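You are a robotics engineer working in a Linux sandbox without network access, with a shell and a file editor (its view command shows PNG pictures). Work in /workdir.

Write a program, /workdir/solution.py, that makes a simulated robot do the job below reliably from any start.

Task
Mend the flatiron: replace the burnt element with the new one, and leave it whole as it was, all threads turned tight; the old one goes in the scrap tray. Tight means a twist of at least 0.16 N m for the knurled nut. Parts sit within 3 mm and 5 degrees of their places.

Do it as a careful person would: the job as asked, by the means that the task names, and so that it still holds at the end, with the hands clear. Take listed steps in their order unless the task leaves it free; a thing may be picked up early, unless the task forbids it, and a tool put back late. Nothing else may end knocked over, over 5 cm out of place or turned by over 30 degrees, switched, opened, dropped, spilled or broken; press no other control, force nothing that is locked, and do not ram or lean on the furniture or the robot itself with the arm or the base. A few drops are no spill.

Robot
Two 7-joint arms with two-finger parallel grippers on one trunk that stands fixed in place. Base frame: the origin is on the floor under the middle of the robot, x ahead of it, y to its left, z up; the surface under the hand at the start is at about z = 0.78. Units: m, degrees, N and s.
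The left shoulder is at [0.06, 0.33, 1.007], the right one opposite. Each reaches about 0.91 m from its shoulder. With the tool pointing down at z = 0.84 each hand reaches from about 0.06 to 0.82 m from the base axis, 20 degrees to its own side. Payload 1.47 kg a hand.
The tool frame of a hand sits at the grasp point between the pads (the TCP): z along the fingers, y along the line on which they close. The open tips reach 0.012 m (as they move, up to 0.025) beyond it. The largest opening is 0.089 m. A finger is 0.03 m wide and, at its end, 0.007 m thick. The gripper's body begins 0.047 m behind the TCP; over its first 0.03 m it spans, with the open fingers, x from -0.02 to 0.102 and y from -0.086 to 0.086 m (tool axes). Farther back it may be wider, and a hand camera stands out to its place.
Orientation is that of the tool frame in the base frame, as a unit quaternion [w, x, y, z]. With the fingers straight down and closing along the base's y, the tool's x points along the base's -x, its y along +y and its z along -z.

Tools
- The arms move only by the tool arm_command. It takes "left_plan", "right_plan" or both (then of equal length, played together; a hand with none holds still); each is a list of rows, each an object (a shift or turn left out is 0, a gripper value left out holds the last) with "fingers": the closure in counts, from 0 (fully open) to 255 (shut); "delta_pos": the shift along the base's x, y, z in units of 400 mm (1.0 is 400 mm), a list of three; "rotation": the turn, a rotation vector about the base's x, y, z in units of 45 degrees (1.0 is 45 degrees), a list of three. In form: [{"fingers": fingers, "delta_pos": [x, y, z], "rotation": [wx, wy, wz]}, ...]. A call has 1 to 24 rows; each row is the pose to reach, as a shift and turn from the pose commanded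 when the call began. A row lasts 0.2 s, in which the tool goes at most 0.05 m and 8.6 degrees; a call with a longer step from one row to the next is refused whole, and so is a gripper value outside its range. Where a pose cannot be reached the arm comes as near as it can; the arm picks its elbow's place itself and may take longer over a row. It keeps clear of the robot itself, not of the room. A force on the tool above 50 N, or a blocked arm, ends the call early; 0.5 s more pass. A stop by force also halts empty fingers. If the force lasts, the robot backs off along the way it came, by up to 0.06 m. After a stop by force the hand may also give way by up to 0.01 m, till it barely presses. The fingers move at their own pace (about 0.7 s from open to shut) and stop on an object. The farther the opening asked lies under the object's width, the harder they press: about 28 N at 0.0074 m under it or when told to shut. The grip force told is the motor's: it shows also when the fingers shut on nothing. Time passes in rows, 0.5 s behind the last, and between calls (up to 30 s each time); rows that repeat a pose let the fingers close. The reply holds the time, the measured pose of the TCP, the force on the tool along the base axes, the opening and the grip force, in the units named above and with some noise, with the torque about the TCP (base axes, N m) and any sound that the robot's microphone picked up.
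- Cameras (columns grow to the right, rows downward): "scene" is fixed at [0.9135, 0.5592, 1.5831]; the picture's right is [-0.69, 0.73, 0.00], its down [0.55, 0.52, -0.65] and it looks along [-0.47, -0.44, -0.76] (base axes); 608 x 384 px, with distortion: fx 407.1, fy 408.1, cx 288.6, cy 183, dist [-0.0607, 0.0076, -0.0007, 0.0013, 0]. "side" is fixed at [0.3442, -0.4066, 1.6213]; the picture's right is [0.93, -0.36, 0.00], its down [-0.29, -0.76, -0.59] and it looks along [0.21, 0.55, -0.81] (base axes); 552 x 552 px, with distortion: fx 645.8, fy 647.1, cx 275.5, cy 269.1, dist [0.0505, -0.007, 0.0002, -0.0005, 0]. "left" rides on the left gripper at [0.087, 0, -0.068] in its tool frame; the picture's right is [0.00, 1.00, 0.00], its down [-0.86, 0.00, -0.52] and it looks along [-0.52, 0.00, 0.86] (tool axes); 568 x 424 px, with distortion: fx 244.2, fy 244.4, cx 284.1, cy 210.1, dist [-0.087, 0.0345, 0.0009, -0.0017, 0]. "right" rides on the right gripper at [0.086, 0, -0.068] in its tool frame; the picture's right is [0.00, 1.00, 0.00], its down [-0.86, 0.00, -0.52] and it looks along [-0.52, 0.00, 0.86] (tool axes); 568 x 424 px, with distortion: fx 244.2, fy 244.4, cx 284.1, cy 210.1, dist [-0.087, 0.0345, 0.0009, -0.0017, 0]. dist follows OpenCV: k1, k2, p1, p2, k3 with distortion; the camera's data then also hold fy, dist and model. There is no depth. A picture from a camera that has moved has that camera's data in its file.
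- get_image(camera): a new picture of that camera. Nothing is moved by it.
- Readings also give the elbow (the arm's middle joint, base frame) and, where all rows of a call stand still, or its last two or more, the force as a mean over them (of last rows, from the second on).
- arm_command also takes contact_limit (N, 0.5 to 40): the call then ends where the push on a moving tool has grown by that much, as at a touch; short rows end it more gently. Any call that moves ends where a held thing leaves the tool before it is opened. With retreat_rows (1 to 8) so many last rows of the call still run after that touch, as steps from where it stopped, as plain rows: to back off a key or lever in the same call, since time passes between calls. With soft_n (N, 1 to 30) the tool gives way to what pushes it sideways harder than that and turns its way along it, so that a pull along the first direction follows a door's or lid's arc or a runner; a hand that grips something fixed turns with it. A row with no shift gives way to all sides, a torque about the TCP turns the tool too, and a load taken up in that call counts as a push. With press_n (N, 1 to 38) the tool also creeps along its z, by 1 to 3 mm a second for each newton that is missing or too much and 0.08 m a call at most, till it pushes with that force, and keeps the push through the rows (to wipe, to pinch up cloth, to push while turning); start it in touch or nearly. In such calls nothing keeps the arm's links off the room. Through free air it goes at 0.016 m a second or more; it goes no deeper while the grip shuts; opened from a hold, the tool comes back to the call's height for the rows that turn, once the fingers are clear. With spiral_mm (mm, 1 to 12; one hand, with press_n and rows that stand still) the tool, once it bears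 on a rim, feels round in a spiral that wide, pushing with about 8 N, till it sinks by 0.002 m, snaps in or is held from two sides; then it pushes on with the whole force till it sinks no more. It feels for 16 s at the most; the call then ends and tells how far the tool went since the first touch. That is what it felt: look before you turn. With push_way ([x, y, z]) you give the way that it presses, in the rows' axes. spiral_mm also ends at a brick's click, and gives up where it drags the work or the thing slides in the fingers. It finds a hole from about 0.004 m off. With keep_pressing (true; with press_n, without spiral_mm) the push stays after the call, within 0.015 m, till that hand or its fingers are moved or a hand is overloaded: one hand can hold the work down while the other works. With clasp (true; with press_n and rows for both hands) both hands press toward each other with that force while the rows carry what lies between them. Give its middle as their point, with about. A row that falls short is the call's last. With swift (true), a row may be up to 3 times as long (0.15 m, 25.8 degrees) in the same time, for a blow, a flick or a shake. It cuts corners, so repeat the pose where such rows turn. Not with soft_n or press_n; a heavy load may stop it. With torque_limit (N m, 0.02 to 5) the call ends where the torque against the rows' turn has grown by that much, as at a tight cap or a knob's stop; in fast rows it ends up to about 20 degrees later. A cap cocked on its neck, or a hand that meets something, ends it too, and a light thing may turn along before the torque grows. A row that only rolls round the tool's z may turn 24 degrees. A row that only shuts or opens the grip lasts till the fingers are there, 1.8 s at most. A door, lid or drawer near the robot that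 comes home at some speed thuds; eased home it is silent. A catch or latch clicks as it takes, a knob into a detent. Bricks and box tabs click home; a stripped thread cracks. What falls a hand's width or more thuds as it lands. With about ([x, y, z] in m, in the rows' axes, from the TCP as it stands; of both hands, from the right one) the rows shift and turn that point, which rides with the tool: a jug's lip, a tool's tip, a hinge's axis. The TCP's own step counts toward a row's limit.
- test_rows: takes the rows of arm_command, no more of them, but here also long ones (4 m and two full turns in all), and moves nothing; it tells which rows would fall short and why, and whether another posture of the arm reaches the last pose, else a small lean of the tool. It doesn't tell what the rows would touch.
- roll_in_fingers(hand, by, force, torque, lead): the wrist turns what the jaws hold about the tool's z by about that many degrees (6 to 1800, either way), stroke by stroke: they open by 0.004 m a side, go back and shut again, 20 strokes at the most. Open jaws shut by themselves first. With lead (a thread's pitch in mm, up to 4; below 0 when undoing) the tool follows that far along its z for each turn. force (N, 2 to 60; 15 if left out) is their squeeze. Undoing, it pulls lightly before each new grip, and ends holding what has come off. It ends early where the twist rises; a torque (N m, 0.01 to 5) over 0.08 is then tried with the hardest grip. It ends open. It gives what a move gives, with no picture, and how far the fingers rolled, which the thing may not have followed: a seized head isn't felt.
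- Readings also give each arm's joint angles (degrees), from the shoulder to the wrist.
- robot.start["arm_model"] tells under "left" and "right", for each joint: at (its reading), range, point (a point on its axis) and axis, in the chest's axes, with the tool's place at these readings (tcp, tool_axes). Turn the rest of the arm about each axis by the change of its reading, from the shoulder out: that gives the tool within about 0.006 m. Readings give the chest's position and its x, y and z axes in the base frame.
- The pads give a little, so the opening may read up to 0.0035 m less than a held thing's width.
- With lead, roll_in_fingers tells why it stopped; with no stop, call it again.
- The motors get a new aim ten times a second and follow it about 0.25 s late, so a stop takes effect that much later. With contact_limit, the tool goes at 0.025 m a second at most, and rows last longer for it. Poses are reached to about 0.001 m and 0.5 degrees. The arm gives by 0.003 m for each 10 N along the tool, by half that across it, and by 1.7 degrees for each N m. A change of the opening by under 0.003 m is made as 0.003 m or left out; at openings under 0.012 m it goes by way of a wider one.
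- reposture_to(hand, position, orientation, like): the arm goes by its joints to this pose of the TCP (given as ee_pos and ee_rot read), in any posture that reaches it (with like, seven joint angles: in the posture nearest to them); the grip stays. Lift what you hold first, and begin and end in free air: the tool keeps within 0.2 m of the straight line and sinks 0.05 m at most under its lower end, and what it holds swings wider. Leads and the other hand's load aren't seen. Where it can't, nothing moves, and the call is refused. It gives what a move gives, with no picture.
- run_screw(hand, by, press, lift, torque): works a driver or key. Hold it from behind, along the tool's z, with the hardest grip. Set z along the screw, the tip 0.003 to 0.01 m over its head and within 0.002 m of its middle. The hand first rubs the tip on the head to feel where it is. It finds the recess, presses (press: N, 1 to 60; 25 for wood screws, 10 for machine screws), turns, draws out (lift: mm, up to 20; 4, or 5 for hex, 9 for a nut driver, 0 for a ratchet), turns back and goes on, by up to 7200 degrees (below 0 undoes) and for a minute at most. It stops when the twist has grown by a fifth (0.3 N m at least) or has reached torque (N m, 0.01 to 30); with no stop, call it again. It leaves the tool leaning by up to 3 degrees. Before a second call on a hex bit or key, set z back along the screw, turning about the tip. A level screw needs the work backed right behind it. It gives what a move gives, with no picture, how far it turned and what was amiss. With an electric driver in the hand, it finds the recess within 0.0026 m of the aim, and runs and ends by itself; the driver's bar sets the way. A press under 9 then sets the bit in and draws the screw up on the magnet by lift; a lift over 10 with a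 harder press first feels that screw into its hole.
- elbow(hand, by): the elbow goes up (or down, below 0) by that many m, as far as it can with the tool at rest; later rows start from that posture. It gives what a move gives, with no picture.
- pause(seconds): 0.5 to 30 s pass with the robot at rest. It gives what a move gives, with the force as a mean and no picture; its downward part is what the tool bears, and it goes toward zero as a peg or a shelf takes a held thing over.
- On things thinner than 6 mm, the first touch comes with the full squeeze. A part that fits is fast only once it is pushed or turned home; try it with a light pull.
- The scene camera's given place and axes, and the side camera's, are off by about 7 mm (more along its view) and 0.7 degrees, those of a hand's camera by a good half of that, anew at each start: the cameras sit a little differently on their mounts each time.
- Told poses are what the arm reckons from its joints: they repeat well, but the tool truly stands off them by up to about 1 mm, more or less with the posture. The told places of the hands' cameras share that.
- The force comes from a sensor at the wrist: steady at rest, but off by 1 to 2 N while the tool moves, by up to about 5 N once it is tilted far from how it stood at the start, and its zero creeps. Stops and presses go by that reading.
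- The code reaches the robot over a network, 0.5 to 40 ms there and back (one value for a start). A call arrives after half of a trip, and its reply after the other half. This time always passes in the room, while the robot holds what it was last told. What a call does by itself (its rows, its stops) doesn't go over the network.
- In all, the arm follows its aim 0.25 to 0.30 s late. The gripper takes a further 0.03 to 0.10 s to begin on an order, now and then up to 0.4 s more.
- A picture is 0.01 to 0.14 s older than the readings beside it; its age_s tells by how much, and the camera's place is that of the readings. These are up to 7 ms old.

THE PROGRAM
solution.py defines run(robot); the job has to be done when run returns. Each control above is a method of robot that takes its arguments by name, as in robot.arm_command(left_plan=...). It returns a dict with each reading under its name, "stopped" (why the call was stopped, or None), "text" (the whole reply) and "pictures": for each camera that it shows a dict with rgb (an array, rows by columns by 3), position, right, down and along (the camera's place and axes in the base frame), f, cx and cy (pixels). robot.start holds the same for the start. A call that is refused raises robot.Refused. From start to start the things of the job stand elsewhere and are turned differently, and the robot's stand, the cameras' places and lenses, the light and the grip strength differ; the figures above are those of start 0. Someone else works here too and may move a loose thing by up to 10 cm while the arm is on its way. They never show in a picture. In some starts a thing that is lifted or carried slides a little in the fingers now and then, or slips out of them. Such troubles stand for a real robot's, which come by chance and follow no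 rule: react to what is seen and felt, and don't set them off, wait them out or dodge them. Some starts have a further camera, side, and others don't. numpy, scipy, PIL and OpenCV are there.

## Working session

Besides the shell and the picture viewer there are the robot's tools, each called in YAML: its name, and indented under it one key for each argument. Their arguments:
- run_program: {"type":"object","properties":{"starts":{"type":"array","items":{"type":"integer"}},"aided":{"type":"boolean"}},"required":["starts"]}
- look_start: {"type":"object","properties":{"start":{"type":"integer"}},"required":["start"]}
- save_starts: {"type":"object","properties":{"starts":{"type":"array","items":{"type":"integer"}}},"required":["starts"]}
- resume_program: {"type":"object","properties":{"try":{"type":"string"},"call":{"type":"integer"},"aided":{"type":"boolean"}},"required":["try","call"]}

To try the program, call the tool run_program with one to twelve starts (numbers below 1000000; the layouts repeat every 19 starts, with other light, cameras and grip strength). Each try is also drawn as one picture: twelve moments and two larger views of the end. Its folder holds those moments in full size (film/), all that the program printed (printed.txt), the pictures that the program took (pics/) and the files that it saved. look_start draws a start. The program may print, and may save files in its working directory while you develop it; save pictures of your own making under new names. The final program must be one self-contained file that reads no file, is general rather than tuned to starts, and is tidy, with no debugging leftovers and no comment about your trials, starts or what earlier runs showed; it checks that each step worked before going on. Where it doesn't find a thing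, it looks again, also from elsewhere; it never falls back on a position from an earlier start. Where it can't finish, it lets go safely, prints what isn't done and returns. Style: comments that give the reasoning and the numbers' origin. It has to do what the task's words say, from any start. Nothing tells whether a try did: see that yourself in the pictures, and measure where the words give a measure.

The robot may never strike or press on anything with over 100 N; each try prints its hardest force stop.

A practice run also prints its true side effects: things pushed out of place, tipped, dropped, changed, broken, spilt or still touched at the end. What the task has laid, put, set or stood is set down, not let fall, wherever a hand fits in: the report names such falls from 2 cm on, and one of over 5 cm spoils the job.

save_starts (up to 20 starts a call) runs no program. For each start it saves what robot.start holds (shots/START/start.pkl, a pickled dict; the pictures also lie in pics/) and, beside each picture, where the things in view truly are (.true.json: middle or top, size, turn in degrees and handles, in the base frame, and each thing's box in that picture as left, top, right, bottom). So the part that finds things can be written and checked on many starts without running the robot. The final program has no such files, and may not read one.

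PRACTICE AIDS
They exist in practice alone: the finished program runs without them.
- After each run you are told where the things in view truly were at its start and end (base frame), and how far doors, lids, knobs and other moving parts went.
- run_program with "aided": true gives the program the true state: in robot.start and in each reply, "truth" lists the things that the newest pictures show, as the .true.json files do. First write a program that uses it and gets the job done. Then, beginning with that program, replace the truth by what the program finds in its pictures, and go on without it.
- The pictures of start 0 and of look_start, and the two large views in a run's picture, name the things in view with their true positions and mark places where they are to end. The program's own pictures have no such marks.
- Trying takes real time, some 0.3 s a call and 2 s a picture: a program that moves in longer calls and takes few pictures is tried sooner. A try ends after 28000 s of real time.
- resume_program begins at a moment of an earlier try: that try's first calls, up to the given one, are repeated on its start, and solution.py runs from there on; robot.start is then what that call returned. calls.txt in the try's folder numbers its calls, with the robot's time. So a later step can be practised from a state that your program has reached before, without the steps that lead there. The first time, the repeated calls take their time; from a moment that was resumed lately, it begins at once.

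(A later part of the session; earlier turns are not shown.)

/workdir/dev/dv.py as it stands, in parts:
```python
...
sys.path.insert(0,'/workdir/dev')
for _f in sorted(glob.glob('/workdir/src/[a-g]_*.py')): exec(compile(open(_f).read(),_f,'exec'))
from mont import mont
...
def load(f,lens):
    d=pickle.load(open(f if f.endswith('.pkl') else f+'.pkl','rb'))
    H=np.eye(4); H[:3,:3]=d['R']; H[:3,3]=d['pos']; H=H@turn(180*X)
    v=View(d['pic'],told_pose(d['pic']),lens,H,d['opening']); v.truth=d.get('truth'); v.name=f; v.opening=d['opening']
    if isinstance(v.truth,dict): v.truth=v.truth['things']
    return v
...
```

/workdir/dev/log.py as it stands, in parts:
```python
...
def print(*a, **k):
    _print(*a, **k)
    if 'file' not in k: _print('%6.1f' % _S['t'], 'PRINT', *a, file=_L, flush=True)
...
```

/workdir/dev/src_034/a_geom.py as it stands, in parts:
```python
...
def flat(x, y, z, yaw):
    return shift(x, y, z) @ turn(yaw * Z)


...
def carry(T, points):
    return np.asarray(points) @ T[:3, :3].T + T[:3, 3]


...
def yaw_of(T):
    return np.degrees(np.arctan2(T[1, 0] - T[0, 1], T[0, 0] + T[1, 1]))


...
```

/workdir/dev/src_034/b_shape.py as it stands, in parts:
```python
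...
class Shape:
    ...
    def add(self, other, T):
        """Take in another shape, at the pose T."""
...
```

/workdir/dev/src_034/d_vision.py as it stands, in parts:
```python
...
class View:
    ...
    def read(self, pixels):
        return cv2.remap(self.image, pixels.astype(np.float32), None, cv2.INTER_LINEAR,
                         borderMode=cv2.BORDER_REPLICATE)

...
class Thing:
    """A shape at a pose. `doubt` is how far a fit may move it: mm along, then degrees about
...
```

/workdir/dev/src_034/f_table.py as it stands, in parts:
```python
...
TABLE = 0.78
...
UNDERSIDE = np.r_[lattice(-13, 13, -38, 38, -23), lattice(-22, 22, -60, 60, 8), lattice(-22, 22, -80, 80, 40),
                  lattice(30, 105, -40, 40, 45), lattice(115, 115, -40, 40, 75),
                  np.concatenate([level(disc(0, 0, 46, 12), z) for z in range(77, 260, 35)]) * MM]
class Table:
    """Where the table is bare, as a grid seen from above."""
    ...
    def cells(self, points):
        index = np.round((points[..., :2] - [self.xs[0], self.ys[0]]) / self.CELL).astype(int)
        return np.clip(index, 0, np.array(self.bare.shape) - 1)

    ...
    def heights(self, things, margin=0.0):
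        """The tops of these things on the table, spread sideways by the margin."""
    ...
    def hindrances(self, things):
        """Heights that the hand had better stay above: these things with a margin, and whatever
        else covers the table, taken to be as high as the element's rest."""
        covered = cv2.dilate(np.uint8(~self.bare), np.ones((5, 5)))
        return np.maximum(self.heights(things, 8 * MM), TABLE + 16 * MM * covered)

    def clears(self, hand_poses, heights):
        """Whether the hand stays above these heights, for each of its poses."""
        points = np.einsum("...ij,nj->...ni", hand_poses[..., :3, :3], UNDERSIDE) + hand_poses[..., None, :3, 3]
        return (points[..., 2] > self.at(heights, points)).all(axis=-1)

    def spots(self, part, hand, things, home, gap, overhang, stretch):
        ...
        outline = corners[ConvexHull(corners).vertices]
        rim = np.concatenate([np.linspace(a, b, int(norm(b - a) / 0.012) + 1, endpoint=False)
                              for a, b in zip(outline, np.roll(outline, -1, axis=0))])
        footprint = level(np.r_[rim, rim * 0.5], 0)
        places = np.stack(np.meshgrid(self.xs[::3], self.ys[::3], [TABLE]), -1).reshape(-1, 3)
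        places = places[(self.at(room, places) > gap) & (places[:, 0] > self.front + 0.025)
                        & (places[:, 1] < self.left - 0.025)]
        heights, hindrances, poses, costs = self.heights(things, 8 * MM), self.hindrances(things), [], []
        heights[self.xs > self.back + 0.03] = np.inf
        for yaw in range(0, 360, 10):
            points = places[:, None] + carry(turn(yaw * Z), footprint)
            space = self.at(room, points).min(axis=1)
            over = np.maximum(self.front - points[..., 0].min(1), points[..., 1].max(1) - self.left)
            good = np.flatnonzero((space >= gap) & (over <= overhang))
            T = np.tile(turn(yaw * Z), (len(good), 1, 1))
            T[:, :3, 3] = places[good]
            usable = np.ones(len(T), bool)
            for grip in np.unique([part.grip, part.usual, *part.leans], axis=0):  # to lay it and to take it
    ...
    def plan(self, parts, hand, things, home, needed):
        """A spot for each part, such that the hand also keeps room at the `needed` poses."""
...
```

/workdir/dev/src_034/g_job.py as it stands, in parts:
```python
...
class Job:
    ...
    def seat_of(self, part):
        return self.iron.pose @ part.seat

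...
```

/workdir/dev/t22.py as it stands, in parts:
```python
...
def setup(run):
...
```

View /workdir/v/a.png

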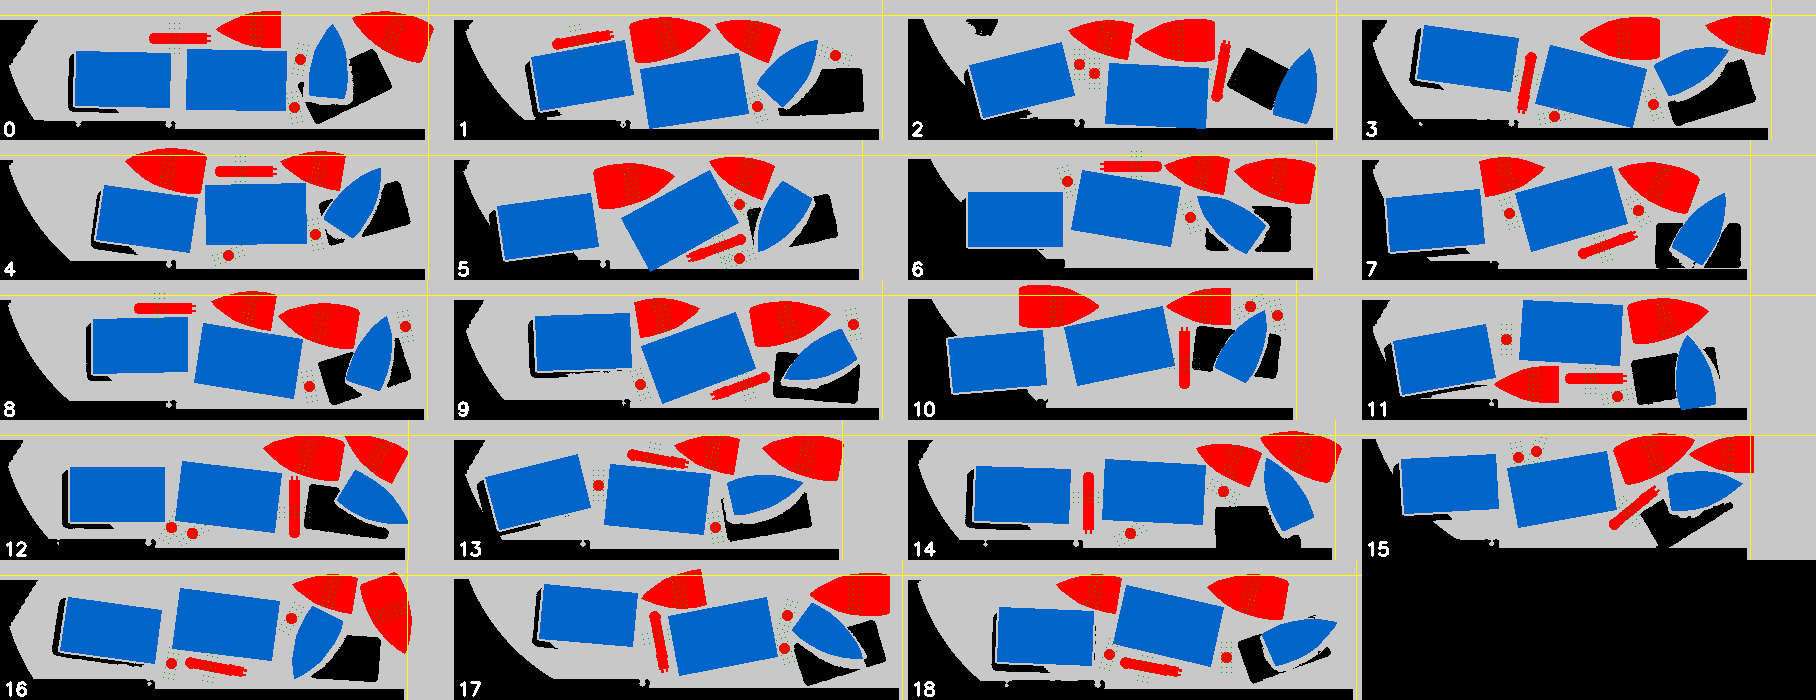

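```bash
cd /workdir && cat dev/t14.py | head -40; cat src/e_hand.py; grep -l "handle:" runs/0{23,29,31,34,35}*/printed.txt | xargs grep -H "handle:" | head -40
```

```text
# replay the hunts of logged runs offline with the present sources
exec(open('/workdir/dev/dv.py').read())
import re
NM={'nut':('knurled nut',0,6),'handle':('red flatiron handle',-9.5,35),'hood':('chrome hood',9.5,20),'pressure plate':('plate',17.5,10),'new element':('new element',8.5,8),'burnt element':('burnt',8.5,8)}
def mkjob(run):
    class R: start=pickle.load(open('/workdir/runs/010_start1/start.pkl','rb'))
    j=Job(R); V=[lv(run,n) for n in range(1,8)]; last=lv(run,8)
    for v in V: v.lens.error=last.lens.error
    T=[u for v in V for u in v.truth]
    for t,n in((j.mat,'mat'),(j.tray,'scrap tray')):
        u=[u for u in T if n in u['name'] and 'centre' in u][0]; t.pose=flat(*u['centre'][:2],TABLE,u['yaw'])
    j.new.pose=[t.pose for t in last.aside if t.shape is NEW][0]; j.table=Table(V,j.mat,j.tray,j.new); return j
def setstate(j,v):
    d=v.d; j.iron.pose=d['iron']; pool=[j.new,j.burnt,*j.covers,*j.nuts]; st=[]
    for n,seat in d['stack']:
        p=[p for p in pool if p.shape.name==n and (n!='nut' or abs(p.seat[0,3]-seat[0,3])<.01)][0]; pool.remove(p); st.append(p)
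    j.aside=[]; j.stack=[]; j.restack(st)
    for n,T in d['aside']:
        p=[p for p in pool if p.shape.name==n][0]; pool.remove(p); p.pose=T; j.aside.append(p)
def err(t,views):
    n,x,z=NM[t.shape.name]; c=carry(t.pose,[x*MM,0,z*MM]); T=sorted([u for v in views for u in v.truth if n in u['name'] and 'centre' in u],key=lambda u:norm(c-u['centre']))
    return ('%s tilt %s'%(((c-T[0]['centre'])*1000).round(1),T[0].get('tilt')),norm(c-T[0]['centre'])) if T else ('',1)
if __name__=='__main__':
  _b=best_fit; G=[]
  def best_fit(*a,**k): G.append(_b(*a,**k)); return G[-1]
  for run in sys.argv[2:]:
    L=open('/workdir/runs/%s/log.txt'%run).read(); H=re.findall(r'HUNT (\w+(?: \w+)?)\n(?:.*\n)*?.*?FIT .*?\[(\d+), (\d+), (\d+)\]',L)
    if not H: continue
    j=mkjob(run); seen=[]
    for name,*ns in H:
        if sys.argv[1]!='all' and name!=sys.argv[1]: continue
        if len(seen)>=int(os.environ.get("N",5)): break
        views=[lv(run,int(n)) for n in ns]
        for v in views: v.lens=views[0].lens
        setstate(j,views[0]); c=[p for p in j.aside if p.shape.name==name]
        if not c: continue
        t=min(c,key=lambda p:norm((p.pose-views[0].hand)[:2,3])); seen.append(1); c0=time.process_time()
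        ok=j.scan(t,views,square(t.pose,.14),0.0,True); f=G[-1]
        print(run[4:],name,ns[0],'s %.2f t %.2f n %d'%(f.score,f.tone(views,j.around(t)),f.seen),'tilt %.0f'%tilt_of(f.pose),err(f,views)[0],'cpu %.0f'%(time.process_time()-c0),flush=True)

# ---------------------------------------------------------------- the arm
# A hand's frame is the tool frame turned over: z up the wrist, x toward the camera. At the
# identity the fingers point down, so a hand that holds a part upright shares its axes.

TURN_OVER = turn(180 * X)
TIPS = 25 * MM       # how far the nearly shut fingers reach below the TCP
SPARE = 12 * MM      # reach kept in hand, since a stretched arm follows badly
ROLL_END = 160       # the wrist rolls 175 degrees either way


class Trouble(Exception):
    """A step did not work out."""


class Slipped(Trouble):
    """The held part has left the fingers."""


class Hand:
    def __init__(self, robot, side):
        self.robot, self.side, self.lens = robot, side, Lens()
        first_joint = robot.start["arm_model"][side]["point"][0]
        self.shoulder = robot.start["chest position"] + np.array(first_joint) @ robot.start["chest axes"]
        self.empty = -np.inf  # the opening below which the fingers have lost what they held
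        self.note(robot.start)
        self.aim = self.pose  # the commanded pose, which rows are reckoned from
        self.camera = inv(self.pose) @ told_pose(robot.start["pictures"][side])

    def note(self, reply):
        """Keep the readings of a reply; tells whether the call ran without a stop."""
        w, x, y, z = reply[self.side + "_ee_rot"]
        tool = shift(reply[self.side + "_ee_pos"])
        tool[:3, :3] = Rotation.from_quat([x, y, z, w]).as_matrix()
        self.pose = tool @ TURN_OVER
        self.elbow = reply[self.side + "_elbow"]
        self.twist = reply[self.side + "_ft_torque"][2]
        self.opening = reply[self.side + "_opening"]
        self.stopped = reply.get("stopped")
        self.short = "out of reach" in reply.get("text", "")
        if self.stopped or self.short:
            self.aim = self.pose
        if "left the tool" in (self.stopped or "") or self.opening < self.empty:
            raise Slipped("it slipped out of the fingers")
        return not self.stopped

    def look(self):
        self.note(self.robot.pause(seconds=0.5))  # a picture is up to 0.14 s old: let the arm settle
        picture = self.robot.get_image(camera=self.side)["pictures"][self.side]
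        # The camera's axes are told more finely than the tool's. Its place has an offset of its
        # own, of up to 1 mm, so the place is taken from the readings that the arm is steered by.
        pose = shift(self.pose[:3, 3]) @ turn_of(told_pose(picture) @ inv(self.camera))
        return View(picture, pose @ self.camera, self.lens, pose, self.opening)

    def bearing(self, point):
        return np.degrees(np.arctan2(point[1] - self.shoulder[1], point[0] - self.shoulder[0]))

    def spare(self, poses):
        """How much farther the arm could stretch. From the arm model: the wrist lies 0.247 up the
        tool and 0.076 off its axis, and at most 0.649 from the shoulder."""
        up = poses[..., :3, 2]
        span = poses[..., :3, 3] + 0.247 * up - self.shoulder
        along = (span * up).sum(-1)
        return 0.649 - np.hypot(along, norm(span - along[..., None] * up) - 0.076)

    def roll_at(self, poses):
        """The wrist's roll at these poses, with the elbow straight up."""
        offset = poses[..., :2, 3] - self.shoulder[:2]
        yaw = np.arctan2(poses[..., 1, 0], poses[..., 0, 0])
        return wrap(np.degrees(yaw - np.arctan2(offset[..., 1], offset[..., 0])))

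    def reaches(self, poses):
        """Whether the arm's length and the wrist's bend allow these poses."""
        outward = (unit(poses[..., :2, 3] - self.shoulder[:2]) * poses[..., :2, 2]).sum(-1)
        return (self.spare(poses) >= SPARE) & (outward < 0.55)

    def strained(self, poses):
        """Near the end of the wrist's roll, the elbow has to swing aside to make up the rest."""
        return np.abs(self.roll_at(poses)) > ROLL_END + 1

    def nearest(self, pose, spare=SPARE):
        """The pose, drawn in toward the shoulder till it is in reach."""
        inward = unit((self.shoulder - pose[:3, 3]) * [1, 1, 0])
        for _ in range(150):
            if self.spare(pose) >= spare:
                break
            pose = stepped(pose, 2 * MM * inward)
        return pose

    def play(self, rows, **limits):
        """Rows of (shift, turn, finger counts or None), in m and degrees."""
        plan = [{"delta_pos": list(np.divide(offset, 0.4)), "rotation": list(np.divide(spin, 45)),
                 **({} if fingers is None else {"fingers": fingers})} for offset, spin, fingers in rows]
        reply = self.robot.arm_command(**{self.side + "_plan": plan}, **limits)
        self.aim = stepped(self.aim, *rows[-1][:2])
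        return self.note(reply)

    def slide(self, target, touch=None, step=0.04):
        """Go straight to a pose; with `touch` (N), slowly, and only till it pushes that hard."""
        limits = {"contact_limit": touch} if touch else {}
        while True:
            offset, spin = step_between(self.aim, target)
            count = int(max(norm(offset) / (min(step, 5 * MM) if touch else step), norm(spin) / 8)) + 1
            rows = [(offset * k / count, spin * k / count, None) for k in range(1, count + 1)]
            if count < 24:
                return self.play(rows + rows[-1:], **limits)
            if not self.play(rows[:24] if count > 26 else rows[:20], **limits) or self.short:
                return not self.stopped

    def steer(self, target):
        """Go straight to a pose, turning the way round that the wrist's range allows. The pace
        is gentle, so that a part that slips is not flung."""
        start = self.aim
        yaws = [self.roll_at(pose) + self.bearing(pose[:3, 3]) for pose in (start, target)]
        legs = int(abs(yaws[1] - yaws[0]) / 150) + 1
        for k in range(1, legs + 1):
            via = stepped(start, (target - start)[:3, 3] * k / legs, (yaws[1] - yaws[0]) * k / legs * Z)
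            if not self.slide(via if k < legs else target, step=0.025):
                raise Trouble("the arm was stopped on its way")

    def raise_elbow(self):
        """Bring a wandered elbow up again: the arm's own error changes with its posture."""
        across = np.cross(Z, unit((self.pose[:3, 3] - self.shoulder) * [1, 1, 0]))
        if abs((self.elbow - self.shoulder) @ across) > 0.04:
            with suppress(self.robot.Refused):
                self.note(self.robot.elbow(hand=self.side, by=0.2))

    def rise(self, height, **options):
        return self.slide(stepped(self.aim, height * Z), **options)

    def settle(self, target, touch):
        """Go to a pose, and take out most of the lag if it is more than the arm's smallest step."""
        self.slide(target, touch)
        lag = (self.pose - target)[:3, 3]
        if norm(lag[:2]) > 0.6 * MM:
            self.aim = stepped(self.aim, 0.7 * lag)
            self.slide(target, touch)

    def sink(self, height, touch, step=5 * MM):
        """Go straight down to a height, or till something bears the tool. A stop lets the arm
        give way, so what merely binds on a stud's flank comes free and the way is taken up again."""
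        while True:
            start = self.pose[2, 3]
            if self.slide(at_height(self.aim, height), touch, step) or self.pose[2, 3] > start - 1 * MM:
                return

    def swing(self, target):
        """Go to a pose by the joints, elbow up, which undoes the wandering that many straight
        moves bring. The tool may sag by 50 mm on the way."""
        x, y, z, w = Rotation.from_matrix((target @ TURN_OVER)[:3, :3]).as_quat()
        out = norm((target[:3, 3] - self.shoulder)[:2]) - 0.55
        like = [-self.bearing(target[:3, 3]), 16 + 220 * out, 0, 97 - 300 * out, 0, 68 + 90 * out,
                np.clip(self.roll_at(target), -170, 170)]
        try:
            reply = self.robot.reposture_to(hand=self.side, position=list(target[:3, 3]),
                                            orientation=[w, x, y, z], like=like)
        except self.robot.Refused:
            return self.steer(target)
        self.aim = target
        if not self.note(reply):
            raise Trouble("the arm was stopped on its way")

    @staticmethod
    def counts(opening):
        """The fingers' order for an opening; 0 is shut, which also presses hardest."""
        return float(np.clip(252.5 - 2820 * opening, 0, 255)) if opening else 255

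    def fingers(self, opening):
        self.play([(STILL, STILL, self.counts(opening))] * 2)

    def roll(self, angle, opening, offset=STILL, pace=24, **limits):
        """Set the fingers, then turn about the upright while shifting by `offset`."""
        count = int(np.ceil(abs(angle) / pace))
        return self.play([(offset * k / count, angle * k / count * Z, self.counts(opening))
                          for k in range(count + 1)], **limits)

runs/023_start1000/printed.txt:handle: it slipped out of the fingers
runs/031_start2019/printed.txt:handle: it slipped out of the fingers
runs/031_start2019/printed.txt:handle: it slipped out of the fingers
runs/031_start2019/printed.txt:handle: the fingers did not get round it
runs/031_start2019/printed.txt:handle: the fingers did not get round it
runs/031_start2019/printed.txt:handle: the fingers did not get round it
runs/031_start2019/printed.txt:handle: the fingers did not get round it
runs/031_start2019/printed.txt:handle: the fingers did not get round it
runs/031_start2019/printed.txt:handle: the fingers did not get round it
runs/031_start2019/printed.txt:handle: the fingers did not get round it
runs/031_start2019/printed.txt:handle: the fingers did not get round it
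runs/035_start2045/printed.txt:handle: it slipped out of the fingers
runs/035_start2045/printed.txt:handle: the fingers did not get round it
runs/035_start2045/printed.txt:handle: the fingers did not get round it
runs/035_start2045/printed.txt:handle: the fingers did not get round it
runs/035_start2045/printed.txt:handle: the fingers did not get round it
runs/035_start2045/printed.txt:handle: the fingers did not get round it
runs/035_start2045/printed.txt:handle: the fingers did not get round it
runs/035_start2045/printed.txt:handle: the fingers did not get round it
runs/035_start2045/printed.txt:handle: the fingers did not get round it
runs/035_start2045/printed.txt:handle: the fingers did not get round it
```

```bash
cd /workdir && for f in runs/0{23,29,31,34,35}_*/printed.txt; do n=$(grep -c ":" $f); if [ $n -gt 0 ]; then s=${f#*start}; s=${s%/*}; echo "== $f L$((s%19))"; cut -c1-110 $f | uniq -c | head -12; fi; done; ls dev
```

```text
== runs/023_start1000/printed.txt L12
      1 nut: it slipped out of the fingers
      1 handle: it slipped out of the fingers
      1 The flatiron is mended, and the burnt element is in the scrap tray.
== runs/023_start1002/printed.txt L14
      1 nut: the fingers did not get round it
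      1 The flatiron is mended, and the burnt element is in the scrap tray.
== runs/023_start1003/printed.txt L15
      1 hood: it slipped out of the fingers
      1 The flatiron is mended, and the burnt element is in the scrap tray.
== runs/029_start2002/printed.txt L7
      2 burnt element: it slipped out of the fingers
      1 The flatiron is mended, and the burnt element is in the scrap tray.
== runs/029_start2003/printed.txt L8
      1 pressure plate: it slipped out of the fingers
      1 nut: it slipped out of the fingers
      9 nut: the fingers did not get round it
      1 Stopped: the nut could not be put in its place. Not done: screwing a nut on.
== runs/029_start2005/printed.txt L10
      1 Stopped: the iron was not found. Not done: finding the things, taking off the nut, taking off the nut, taking 
== runs/029_start2008/printed.txt L13
      1 pressure plate: it slipped out of the fingers
      1 The flatiron is mended, and the burnt element is in the scrap tray.
== runs/029_start2009/printed.txt L14
      1 nut: it slipped out of the fingers
      1 The flatiron is mended, and the burnt element is in the scrap tray.
== runs/029_start2011/printed.txt L16
      1 pressure plate: it slipped out of the fingers
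      1 The flatiron is mended, and the burnt element is in the scrap tray.
== runs/031_start2016/printed.txt L2
      1 nut: it slipped out of the fingers
      1 pressure plate: it slipped out of the fingers
      1 nut: it slid past the thread, and has been turned over
      1 The flatiron is mended, and the burnt element is in the scrap tray.
== runs/031_start2019/printed.txt L5
      2 handle: it slipped out of the fingers
      8 handle: the fingers did not get round it
      1 Stopped: the handle could not be put in its place. Not done: fitting the handle, screwing a nut on, screwing a
== runs/031_start2021/printed.txt L7
      1 hood: it slipped out of the fingers
      1 The flatiron is mended, and the burnt element is in the scrap tray.
== runs/031_start2023/printed.txt L9
      1 nut: it slipped out of the fingers
      1 The flatiron is mended, and the burnt element is in the scrap tray.
== runs/034_start2026/printed.txt L12
      1 pressure plate: it slipped out of the fingers
      1 The flatiron is mended, and the burnt element is in the scrap tray.
== runs/034_start2028/printed.txt L14
      1 nut: the fingers did not get round it
      1 The flatiron is mended, and the burnt element is in the scrap tray.
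== runs/034_start2030/printed.txt L16
      1 new element: it slipped out of the fingers
      1 pressure plate: it slipped out of the fingers
      1 The flatiron is mended, and the burnt element is in the scrap tray.
== runs/035_start2034/printed.txt L1
      1 hood: it slipped out of the fingers
      1 burnt element: it slipped out of the fingers
      1 The flatiron is mended, and the burnt element is in the scrap tray.
== runs/035_start2039/printed.txt L6
      1 nut: the fingers did not get round it
      1 The flatiron is mended, and the burnt element is in the scrap tray.
== runs/035_start2045/printed.txt L12
      1 pressure plate: it slipped out of the fingers
      2 hood: it slipped out of the fingers
      1 handle: it slipped out of the fingers
      9 handle: the fingers did not get round it
      1 Stopped: the handle could not be put in its place. Not done: fitting the handle, screwing a nut on, screwing a
== runs/035_start2054/printed.txt L2
      1 hood: it slipped out of the fingers
      1 The flatiron is mended, and the burnt element is in the scrap tray.
cal_a.pkl
cal_a.txt
cal_b.pkl
cal_b.txt
dv.py
e1.py
e2.py
e3.py
e4.py
e5.py
e6.py
e7.py
e8.py
e9.py
ed.py
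layout_runs.txt
lg.sh
lib0.py
log.py
mont.py
mv.py
o1.py
o_a.txt
o_b.txt
pp.sh
s1.py
sc.py
shapefit.py
shapefit2.py
shapefit3.py
sheet.py
slips.py
sm.sh
smoke.py
solution_023.py
solution_029.py
solution_031.py
solution_034.py
src_013
src_016
src_017
src_018
src_019
src_022
src_023
src_028
src_029
src_031
src_034
t1.py
t10.py
t11.py
t12.py
t13.py
t14.py
t15.py
t16.py
t17.py
t18.py
t19.py
t2.py
t20.py
t21.py
t22.py
t23.py
t3.py
t4.py
t5.py
t6.py
t7.py
t8.py
t9.py
tmp_2003.png
tmp_2005.png
tmp_2019.png
tmp_a.png
tw.py
vis0.py
x1.py
x_d1.py
x_d2.py
x_d3.py
x_d4.py
x_drop.py
x_m.py
x_n.py
x_p.py
x_t.py
```

```bash
cd /workdir && ls shots | head -50 | tr '\n' ' '; python3 - <<'P'
import json,glob
for s in (0,4):
    seen={}
    for f in glob.glob('shots/%d/pics/*.true.json'%s):
        d=json.load(open(f)); d=d if isinstance(d,list) else d.get('things',d)
        for u in d: seen.setdefault(u['name']+str(u.get('centre',u.get('top'))),u)
    print('---',s)
    for u in seen.values(): print({k:v for k,v in u.items() if k not in('box','handles')})
P
```

```text
0 1 10 11 12 13 14 15 16 17 18 2 3 4 5 6 7 8 9 --- 0
{'name': 'flatiron base', 'centre': [0.539, 0.17, 0.843], 'size': [0.199, 0.108, 0.118], 'yaw': -91.0, 'tilt': 0, 'foot_top_z': [0.784, 0.902]}
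{'name': 'new element', 'centre': [0.489, 0.404, 0.8], 'size': [0.183, 0.094, 0.016], 'yaw': 176.0, 'tilt': 8, 'foot_top_z': [0.777, 0.822]}
{'name': 'chrome hood', 'centre': [0.539, 0.17, 0.812], 'size': [0.198, 0.107, 0.04], 'yaw': -91.0, 'tilt': 0, 'foot_top_z': [0.792, 0.832]}
{'name': 'red flatiron handle', 'centre': [0.54, 0.189, 0.853], 'size': [0.145, 0.026, 0.07], 'yaw': -91.0, 'tilt': 0, 'foot_top_z': [0.818, 0.888]}
{'name': 'knurled nut', 'centre': [0.54, 0.23, 0.894], 'size': [0.026, 0.025, 0.012], 'yaw': -91.0, 'tilt': 0, 'foot_top_z': [0.888, 0.9]}
{'name': 'knurled nut', 'centre': [0.538, 0.13, 0.894], 'size': [0.026, 0.025, 0.012], 'yaw': -91.0, 'tilt': 0, 'foot_top_z': [0.888, 0.9]}
{'name': 'scrap', 'top': [0.537, -0.113, 0.784], 'size': [0.229, 0.129], 'yaw': -91.0}
{'name': 'element rest', 'centre': [0.553, 0.438, 0.788], 'size': [0.21, 0.11, 0.016], 'yaw': -65.0, 'tilt': 0, 'foot_top_z': [0.78, 0.796]}
{'name': 'scrap tray', 'centre': [0.537, -0.113, 0.791], 'size': [0.235, 0.135, 0.022], 'yaw': -91.0, 'tilt': 0, 'foot_top_z': [0.78, 0.802]}
{'name': 'grey silicone mat', 'centre': [0.539, 0.17, 0.782], 'size': [0.25, 0.15, 0.004], 'yaw': -91.0, 'tilt': 0, 'foot_top_z': [0.78, 0.784]}
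--- 4
{'name': 'flatiron base', 'centre': [0.624, 0.218, 0.843], 'size': [0.199, 0.108, 0.118], 'yaw': -89.0, 'tilt': 0, 'foot_top_z': [0.784, 0.902]}
{'name': 'new element', 'centre': [0.584, 0.477, 0.802], 'size': [0.183, 0.094, 0.016], 'yaw': 145.0, 'tilt': 6, 'foot_top_z': [0.784, 0.82]}
{'name': 'chrome hood', 'centre': [0.624, 0.218, 0.812], 'size': [0.198, 0.107, 0.04], 'yaw': -89.0, 'tilt': 0, 'foot_top_z': [0.792, 0.832]}
{'name': 'red flatiron handle', 'centre': [0.624, 0.237, 0.853], 'size': [0.145, 0.026, 0.07], 'yaw': -89.0, 'tilt': 0, 'foot_top_z': [0.818, 0.888]}
{'name': 'knurled nut', 'centre': [0.623, 0.278, 0.894], 'size': [0.026, 0.025, 0.012], 'yaw': -89.0, 'tilt': 0, 'foot_top_z': [0.888, 0.9]}
{'name': 'knurled nut', 'centre': [0.624, 0.178, 0.894], 'size': [0.026, 0.025, 0.012], 'yaw': -89.0, 'tilt': 0, 'foot_top_z': [0.888, 0.9]}
{'name': 'scrap', 'top': [0.636, -0.054, 0.784], 'size': [0.229, 0.129], 'yaw': -98.0}
{'name': 'scrap tray', 'centre': [0.636, -0.054, 0.791], 'size': [0.235, 0.135, 0.022], 'yaw': -98.0, 'tilt': 0, 'foot_top_z': [0.78, 0.802]}
```

View /workdir/start0/pics/000_side.png

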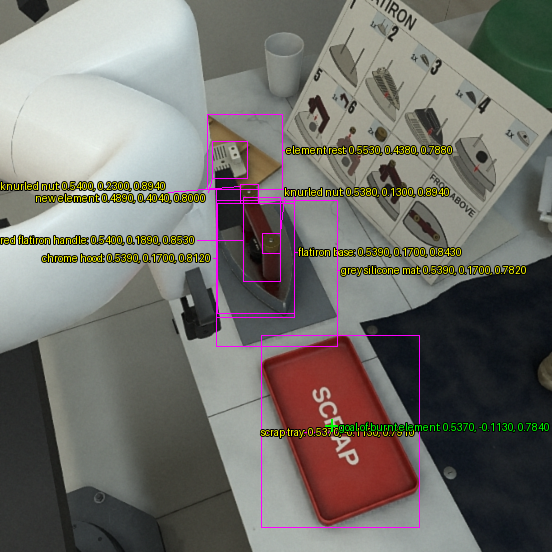

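```bash
cd /workdir && python3 - <<'P'
import json,glob,pickle
names={}
for f in glob.glob('shots/*/pics/*.true.json'):
    d=json.load(open(f)); d=d if isinstance(d,list) else d.get('things',d)
    for u in d: names.setdefault(u['name'],[]).append((f.split('/')[1],u))
print({k:len(v) for k,v in names.items()})
for k,v in names.items():
    if any(w in k for w in('leaf','card','sheet','instr','cup','guide','stand')):
        seen=set()
        for s,u in v:
            if s not in seen and len(seen)<5: seen.add(s); print(s,{a:b for a,b in u.items() if a not in('box','handles')})
P
cat dev/t23.py | head -30; ls runs/035_start2045; grep -i -h "leaflet\|cup" runs/035_start2045/*.txt | head
```

```text
{'flatiron base': 76, 'new element': 76, 'chrome hood': 76, 'red flatiron handle': 76, 'knurled nut': 152, 'scrap': 76, 'scrap tray': 68, 'grey silicone mat': 52, 'element rest': 20}
exec(open('/workdir/dev/dv.py').read())
import re
for k,run in enumerate(open('dev/layout_runs.txt').read().split()):
    L=open('runs/%s/log.txt'%run).read(); front=float(re.search(r'=> front (\S+)',L)[1]); T={}
    for f in sorted(glob.glob('runs/%s/v*.pkl'%run))[:12]:
        for u in pickle.load(open(f,'rb'))['truth']:
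            if 'centre' in u: T.setdefault(u['name'],u)
    if k==0: print([u for n,u in T.items() if 'leaflet' in n])
    o=[]
    for n,u in T.items():
        if any(w in n for w in ('element','flatiron base','hood','handle','nut','scrap','silicone','pressure')): continue
        c=carry(flat(*u['centre'],u['yaw']),prism(box(-.5,.5,-.5,.5),-.5,.5)*u['size'])
        if c[:,2].max()<.79 or c[:,1].max()<-.05 or c[:,1].min()>.62: continue
        o.append((c[:,0].min()-front,n[-14:],c[c[:,0].argmin(),1],c[:,2].max()-.78))
    print('L%d f%.2f'%(k,front),'; '.join('%.3f %s y%.2f h%.2f'%a for a in sorted(o)[:3]))
calls.txt
film
film.png
pics
printed.txt
solution.py
```

```bash
cd /workdir && python3 dev/t23.py; grep -n "NOTE\|PLAN" dev/log.py | head; cat dev/x_p.py; cat dev/x_d3.py
```

```text
[{'name': 'flatiron leaflet', 'centre': [0.82, 0.267, 0.913], 'size': [0.42, 0.193, 0.265], 'yaw': -78.0, 'tilt': 0, 'foot_top_z': [0.78, 1.045]}]
L0 f0.38 0.302 atiron leaflet y0.45 h0.27; 0.314 plastic cup y0.61 h0.10; 0.444 measuring jug y0.59 h0.14
L1 f0.48 0.302 atiron leaflet y0.45 h0.27; 0.314 plastic cup y0.61 h0.10; 0.444 measuring jug y0.59 h0.14
L2 f0.53 0.302 atiron leaflet y0.45 h0.27; 0.314 plastic cup y0.61 h0.10; 0.444 measuring jug y0.59 h0.14
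L3 f0.43 0.302 atiron leaflet y0.40 h0.27; 0.314 plastic cup y0.56 h0.10; 0.444 measuring jug y0.54 h0.14
L4 f0.48 0.302 atiron leaflet y0.45 h0.27; 0.314 plastic cup y0.61 h0.10; 0.444 measuring jug y0.59 h0.14
L5 f0.48 0.302 atiron leaflet y0.40 h0.27; 0.314 plastic cup y0.56 h0.10; 0.444 measuring jug y0.54 h0.14
L6 f0.58 0.302 atiron leaflet y0.40 h0.27; 0.314 plastic cup y0.56 h0.10; 0.444 measuring jug y0.54 h0.14
L7 f0.48 0.302 atiron leaflet y0.35 h0.27; 0.314 plastic cup y0.51 h0.10; 0.444 measuring jug y0.49 h0.14
L8 f0.48 0.302 atiron leaflet y0.45 h0.27; 0.314 plastic cup y0.61 h0.10; 0.444 measuring jug y0.59 h0.14
L9 f0.43 0.302 atiron leaflet y0.45 h0.27; 0.314 plastic cup y0.61 h0.10; 0.444 measuring jug y0.59 h0.14
L10 f0.58 0.302 atiron leaflet y0.35 h0.27; 0.314 plastic cup y0.51 h0.10; 0.444 measuring jug y0.49 h0.14
L11 f0.43 0.302 atiron leaflet y0.35 h0.27; 0.314 plastic cup y0.51 h0.10; 0.444 measuring jug y0.49 h0.14
L12 f0.43 0.302 atiron leaflet y0.40 h0.27; 0.314 plastic cup y0.56 h0.10; 0.444 measuring jug y0.54 h0.14
L13 f0.43 0.300 atiron leaflet y0.35 h0.27; 0.312 plastic cup y0.51 h0.10; 0.442 measuring jug y0.49 h0.14
L14 f0.43 0.302 atiron leaflet y0.45 h0.27; 0.314 plastic cup y0.61 h0.10; 0.444 measuring jug y0.59 h0.14
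L15 f0.53 0.302 atiron leaflet y0.35 h0.27; 0.314 plastic cup y0.51 h0.10; 0.444 measuring jug y0.49 h0.14
# finding stage only
Job.steps = lambda self: [("finding", self.prepare)]
def make_plan(job, rng):
    keys = [(p, True) for p in job.nuts + job.covers + [job.burnt]] + [(p, False) for p in job.nuts + job.covers + [job.new]]
    return {keys[k]: ['real'] for k in rng.choice(12, 3, False, np.array([2, 2, 1, .5, .5, .5, 1, 1, 1.5, 1, 1, 2]) / 14)}Traceback (most recent call last):
  File "/workdir/dev/t23.py", line 12, in <module>
    c=carry(flat(*u['centre'],u['yaw']),prism(box(-.5,.5,-.5,.5),-.5,.5)*u['size'])
                              ~^^^^^^^
KeyError: 'yaw'
```

```bash
cd /workdir && cat > dev/t24.py <<'P'
# cache planner inputs for the 19 layouts
exec(open('/workdir/dev/t22.py').read().split("if __name__=='__main__':\n  for run")[0])
out={}
for run in open('dev/layout_runs.txt').read().split():
    j=setup(run); out[int(run.split('start')[1])%19]=dict(tb={k:v for k,v in vars(j.table).items()},mat=j.mat.pose,tray=j.tray.pose,new=j.new.pose,iron=j.iron.pose)
pickle.dump(out,open('dev/plan_in.pkl','wb'))
P
python3 dev/t24.py; cat dev/dv.py | head -20
cat > dev/t25.py <<'P'
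# plans from cached inputs with the sources in $SRC, drawn; optional jitter
import glob,os,sys,pickle,time
exec('\n'.join(open(f).read() for f in sorted(glob.glob(os.environ.get('SRC','src')+'/[a-g]_*.py'))))
D=pickle.load(open('/workdir/dev/plan_in.pkl','rb')); ims=[]
class R: start=pickle.load(open('/workdir/runs/010_start1/start.pkl','rb'))
rng=np.random.default_rng(int(os.environ.get('J',0))); jit=int(os.environ.get('J',0))>0
for L in [int(a) for a in sys.argv[1:]] or range(19):
    d=D[L]; j=Job(R); tb=j.table=Table.__new__(Table); vars(tb).update(d['tb'])
    for k in('mat','tray','new','iron'): getattr(j,k).pose=d[k]@(flat(*rng.normal(0,.0012,2),0,rng.normal(0,.3)) if jit else np.eye(4))
    if jit: tb.front+=rng.choice([-1,0,1])*tb.CELL
    for p in j.stack: p.pose=j.seat_of(p)
    args=[]; sp=tb.spots; tb.spots=lambda *a:(args.append(a[4:]),sp(*a))[1]; c=time.process_time(); j.plan()
    things=[j.mat,j.iron,j.tray,j.new]; H=tb.hindrances(things); P=j.nuts+j.covers
    print('L%2d'%L,'pass',np.round(np.array(args[-1][:2])*1000),args[-1][2],'cpu %2.0f'%(time.process_time()-c),'clear',[int(tb.clears(p.spot@p.usual,H)) for p in P],'edge',[int(1000*min(c[:,0].min()-tb.front,tb.left-c[:,1].max())) for p in P for c in [carry(p.spot,p.shape.corners)]],'hyaw %d'%yaw_of(j.handle.spot),'far %d'%(1000*(carry(j.handle.spot@j.handle.usual,UNDERSIDE)[:,0].max()-tb.front)),flush=True)
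    im=np.dstack([tb.bare*np.uint8(200)]*3); im[tb.heights(things)>TABLE]=(200,100,0); im[tb.heights([Thing(p.shape,p.spot) for p in P])>TABLE]=(0,0,255)
    for p in P:
        for c in tb.cells(carry(p.spot@p.usual,UNDERSIDE[UNDERSIDE[:,2]<0])): im[c[0],c[1]]=(0,160,0)
    cv2.line(im,(0,int((tb.front-tb.xs[0])/tb.CELL)),(999,int((tb.front-tb.xs[0])/tb.CELL)),(0,255,255),1); cv2.line(im,(int((tb.left-tb.ys[0])/tb.CELL),0),(int((tb.left-tb.ys[0])/tb.CELL),999),(0,255,255),1); k=int((tb.front-tb.xs[0])/tb.CELL); im=np.vstack([im,im*0])[k-15:k+125].copy(); cv2.putText(im,str(L),(3,135),0,.6,(255,255,255),2); ims.append(im)
while len(ims)%4: ims.append(ims[0]*0)
cv2.imwrite('/workdir/v/%s.png'%os.environ.get('O','a'),np.vstack([np.hstack(ims[i:i+4]) for i in range(0,len(ims),4)]))
P
rm -rf /tmp/s1 && cp -r src /tmp/s1 && python3 - <<'P'
f='/tmp/s1/f_table.py'; s=open(f).read()
s=s.replace("        heights[self.xs > self.back + 0.03] = np.inf\n","        heights[self.xs > self.back + 0.03] = TABLE + 0.08\n        heights[self.xs > self.back + 0.045] = TABLE + 0.11\n        heights[self.xs > self.back + 0.065] = np.inf\n")
open(f,'w').write(s)
P
SRC=/tmp/s1 python3 dev/t25.py
```

```text
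import pickle,glob,json,time,sys,os
sys.path.insert(0,'/workdir/dev')
for _f in sorted(glob.glob('/workdir/src/[a-g]_*.py')): exec(compile(open(_f).read(),_f,'exec'))
from mont import mont
np.set_printoptions(suppress=True,precision=3,linewidth=200)
def load(f,lens):
    d=pickle.load(open(f if f.endswith('.pkl') else f+'.pkl','rb'))
    H=np.eye(4); H[:3,:3]=d['R']; H[:3,3]=d['pos']; H=H@turn(180*X)
    v=View(d['pic'],told_pose(d['pic']),lens,H,d['opening']); v.truth=d.get('truth'); v.name=f; v.opening=d['opening']
    if isinstance(v.truth,dict): v.truth=v.truth['things']
    return v
def tr(v,name):
    T=v.truth if hasattr(v,'truth') else v
    return [t for t in T if t['name']==name]
def ps(T):
    e=Rotation.from_matrix(T[:3,:3]).as_euler('ZYX',degrees=True)
    return '(%.2f %.2f %.2f | %.2f %.2f %.2f)'%(*(T[:3,3]*1000),*e)
def draw(v,things,sc=3,others=(),crop=True,pad=20):
    im=cv2.resize(v.image.astype(np.uint8)[...,::-1].copy(),None,fx=sc,fy=sc,interpolation=cv2.INTER_CUBIC); allp=[]
    for t in things:
L 0 pass [ 8. -8.] 0 cpu  8 clear [1, 1, 1, 1, 1] edge [94, 214, 244, -11, -12] hyaw -90 far 337
L 1 pass [10. -8.] 0 cpu  3 clear [1, 1, 1, 1, 1] edge [212, 84, 34, 2, 9] hyaw -80 far 142
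L 2 pass [10. -8.] 0 cpu  3 clear [1, 1, 1, 1, 1] edge [132, 109, 62, 8, 13] hyaw -10 far 272
L 3 pass [10. -8.] 0 cpu  3 clear [1, 1, 1, 1, 1] edge [209, 239, 92, 3, 0] hyaw 170 far 200
L 4 pass [ 6. -8.] 1 cpu  5 clear [1, 1, 1, 1, 1] edge [182, 227, 234, -20, -11] hyaw -90 far 327
L 5 pass [10. -8.] 0 cpu  4 clear [0, 1, 1, 1, 1] edge [107, 54, 180, 17, 1] hyaw -59 far 324
L 6 pass [10. -8.] 0 cpu  3 clear [1, 1, 1, 1, 1] edge [142, 52, 14, 1, 0] hyaw 90 far 107
L 7 pass [10. -8.] 0 cpu  5 clear [1, 1, 1, 1, 1] edge [122, 129, 186, 15, 3] hyaw -69 far 307
L 8 pass [ 8. -8.] 0 cpu  6 clear [1, 1, 1, 1, 1] edge [39, 47, 120, 17, -11] hyaw 0 far 324
L 9 pass [10. -8.] 0 cpu  5 clear [1, 1, 1, 1, 1] edge [209, 59, 198, 14, 8] hyaw -69 far 320
L10 pass [ 6. -8.] 1 cpu  2 clear [1, 1, 1, 1, 1] edge [34, 14, 80, -26, -17] hyaw 0 far 284
L11 pass [10. -8.] 0 cpu  4 clear [1, 1, 1, 1, 1] edge [97, 239, 194, 7, 177] hyaw -90 far 287
L12 pass [ 8. -8.] 0 cpu  4 clear [1, 1, 1, 1, 1] edge [217, 224, 247, 0, 0] hyaw -90 far 339
L13 pass [ 8. -8.] 0 cpu  3 clear [1, 1, 1, 1, 1] edge [214, 109, 33, -3, -1] hyaw -100 far 137
L14 pass [ 8. -8.] 0 cpu  5 clear [1, 1, 1, 1, 1] edge [112, 172, 239, -14, 21] hyaw -90 far 332
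L15 pass [ 8. -8.] 0 cpu  5 clear [1, 1, 1, 1, 1] edge [42, 27, 126, -4, -7] hyaw -50 far 294
L16 pass [ 8. -8.] 0 cpu  8 clear [1, 1, 1, 1, 1] edge [204, 92, 210, -9, -4] hyaw -100 far 315
L17 pass [ 8. -8.] 0 cpu  3 clear [1, 1, 1, 1, 1] edge [87, 169, 90, -6, -14] hyaw -170 far 197
L18 pass [ 8. -8.] 0 cpu  7 clear [1, 1, 1, 1, 1] edge [197, 189, 210, -5, -4] hyaw -100 far 315
```

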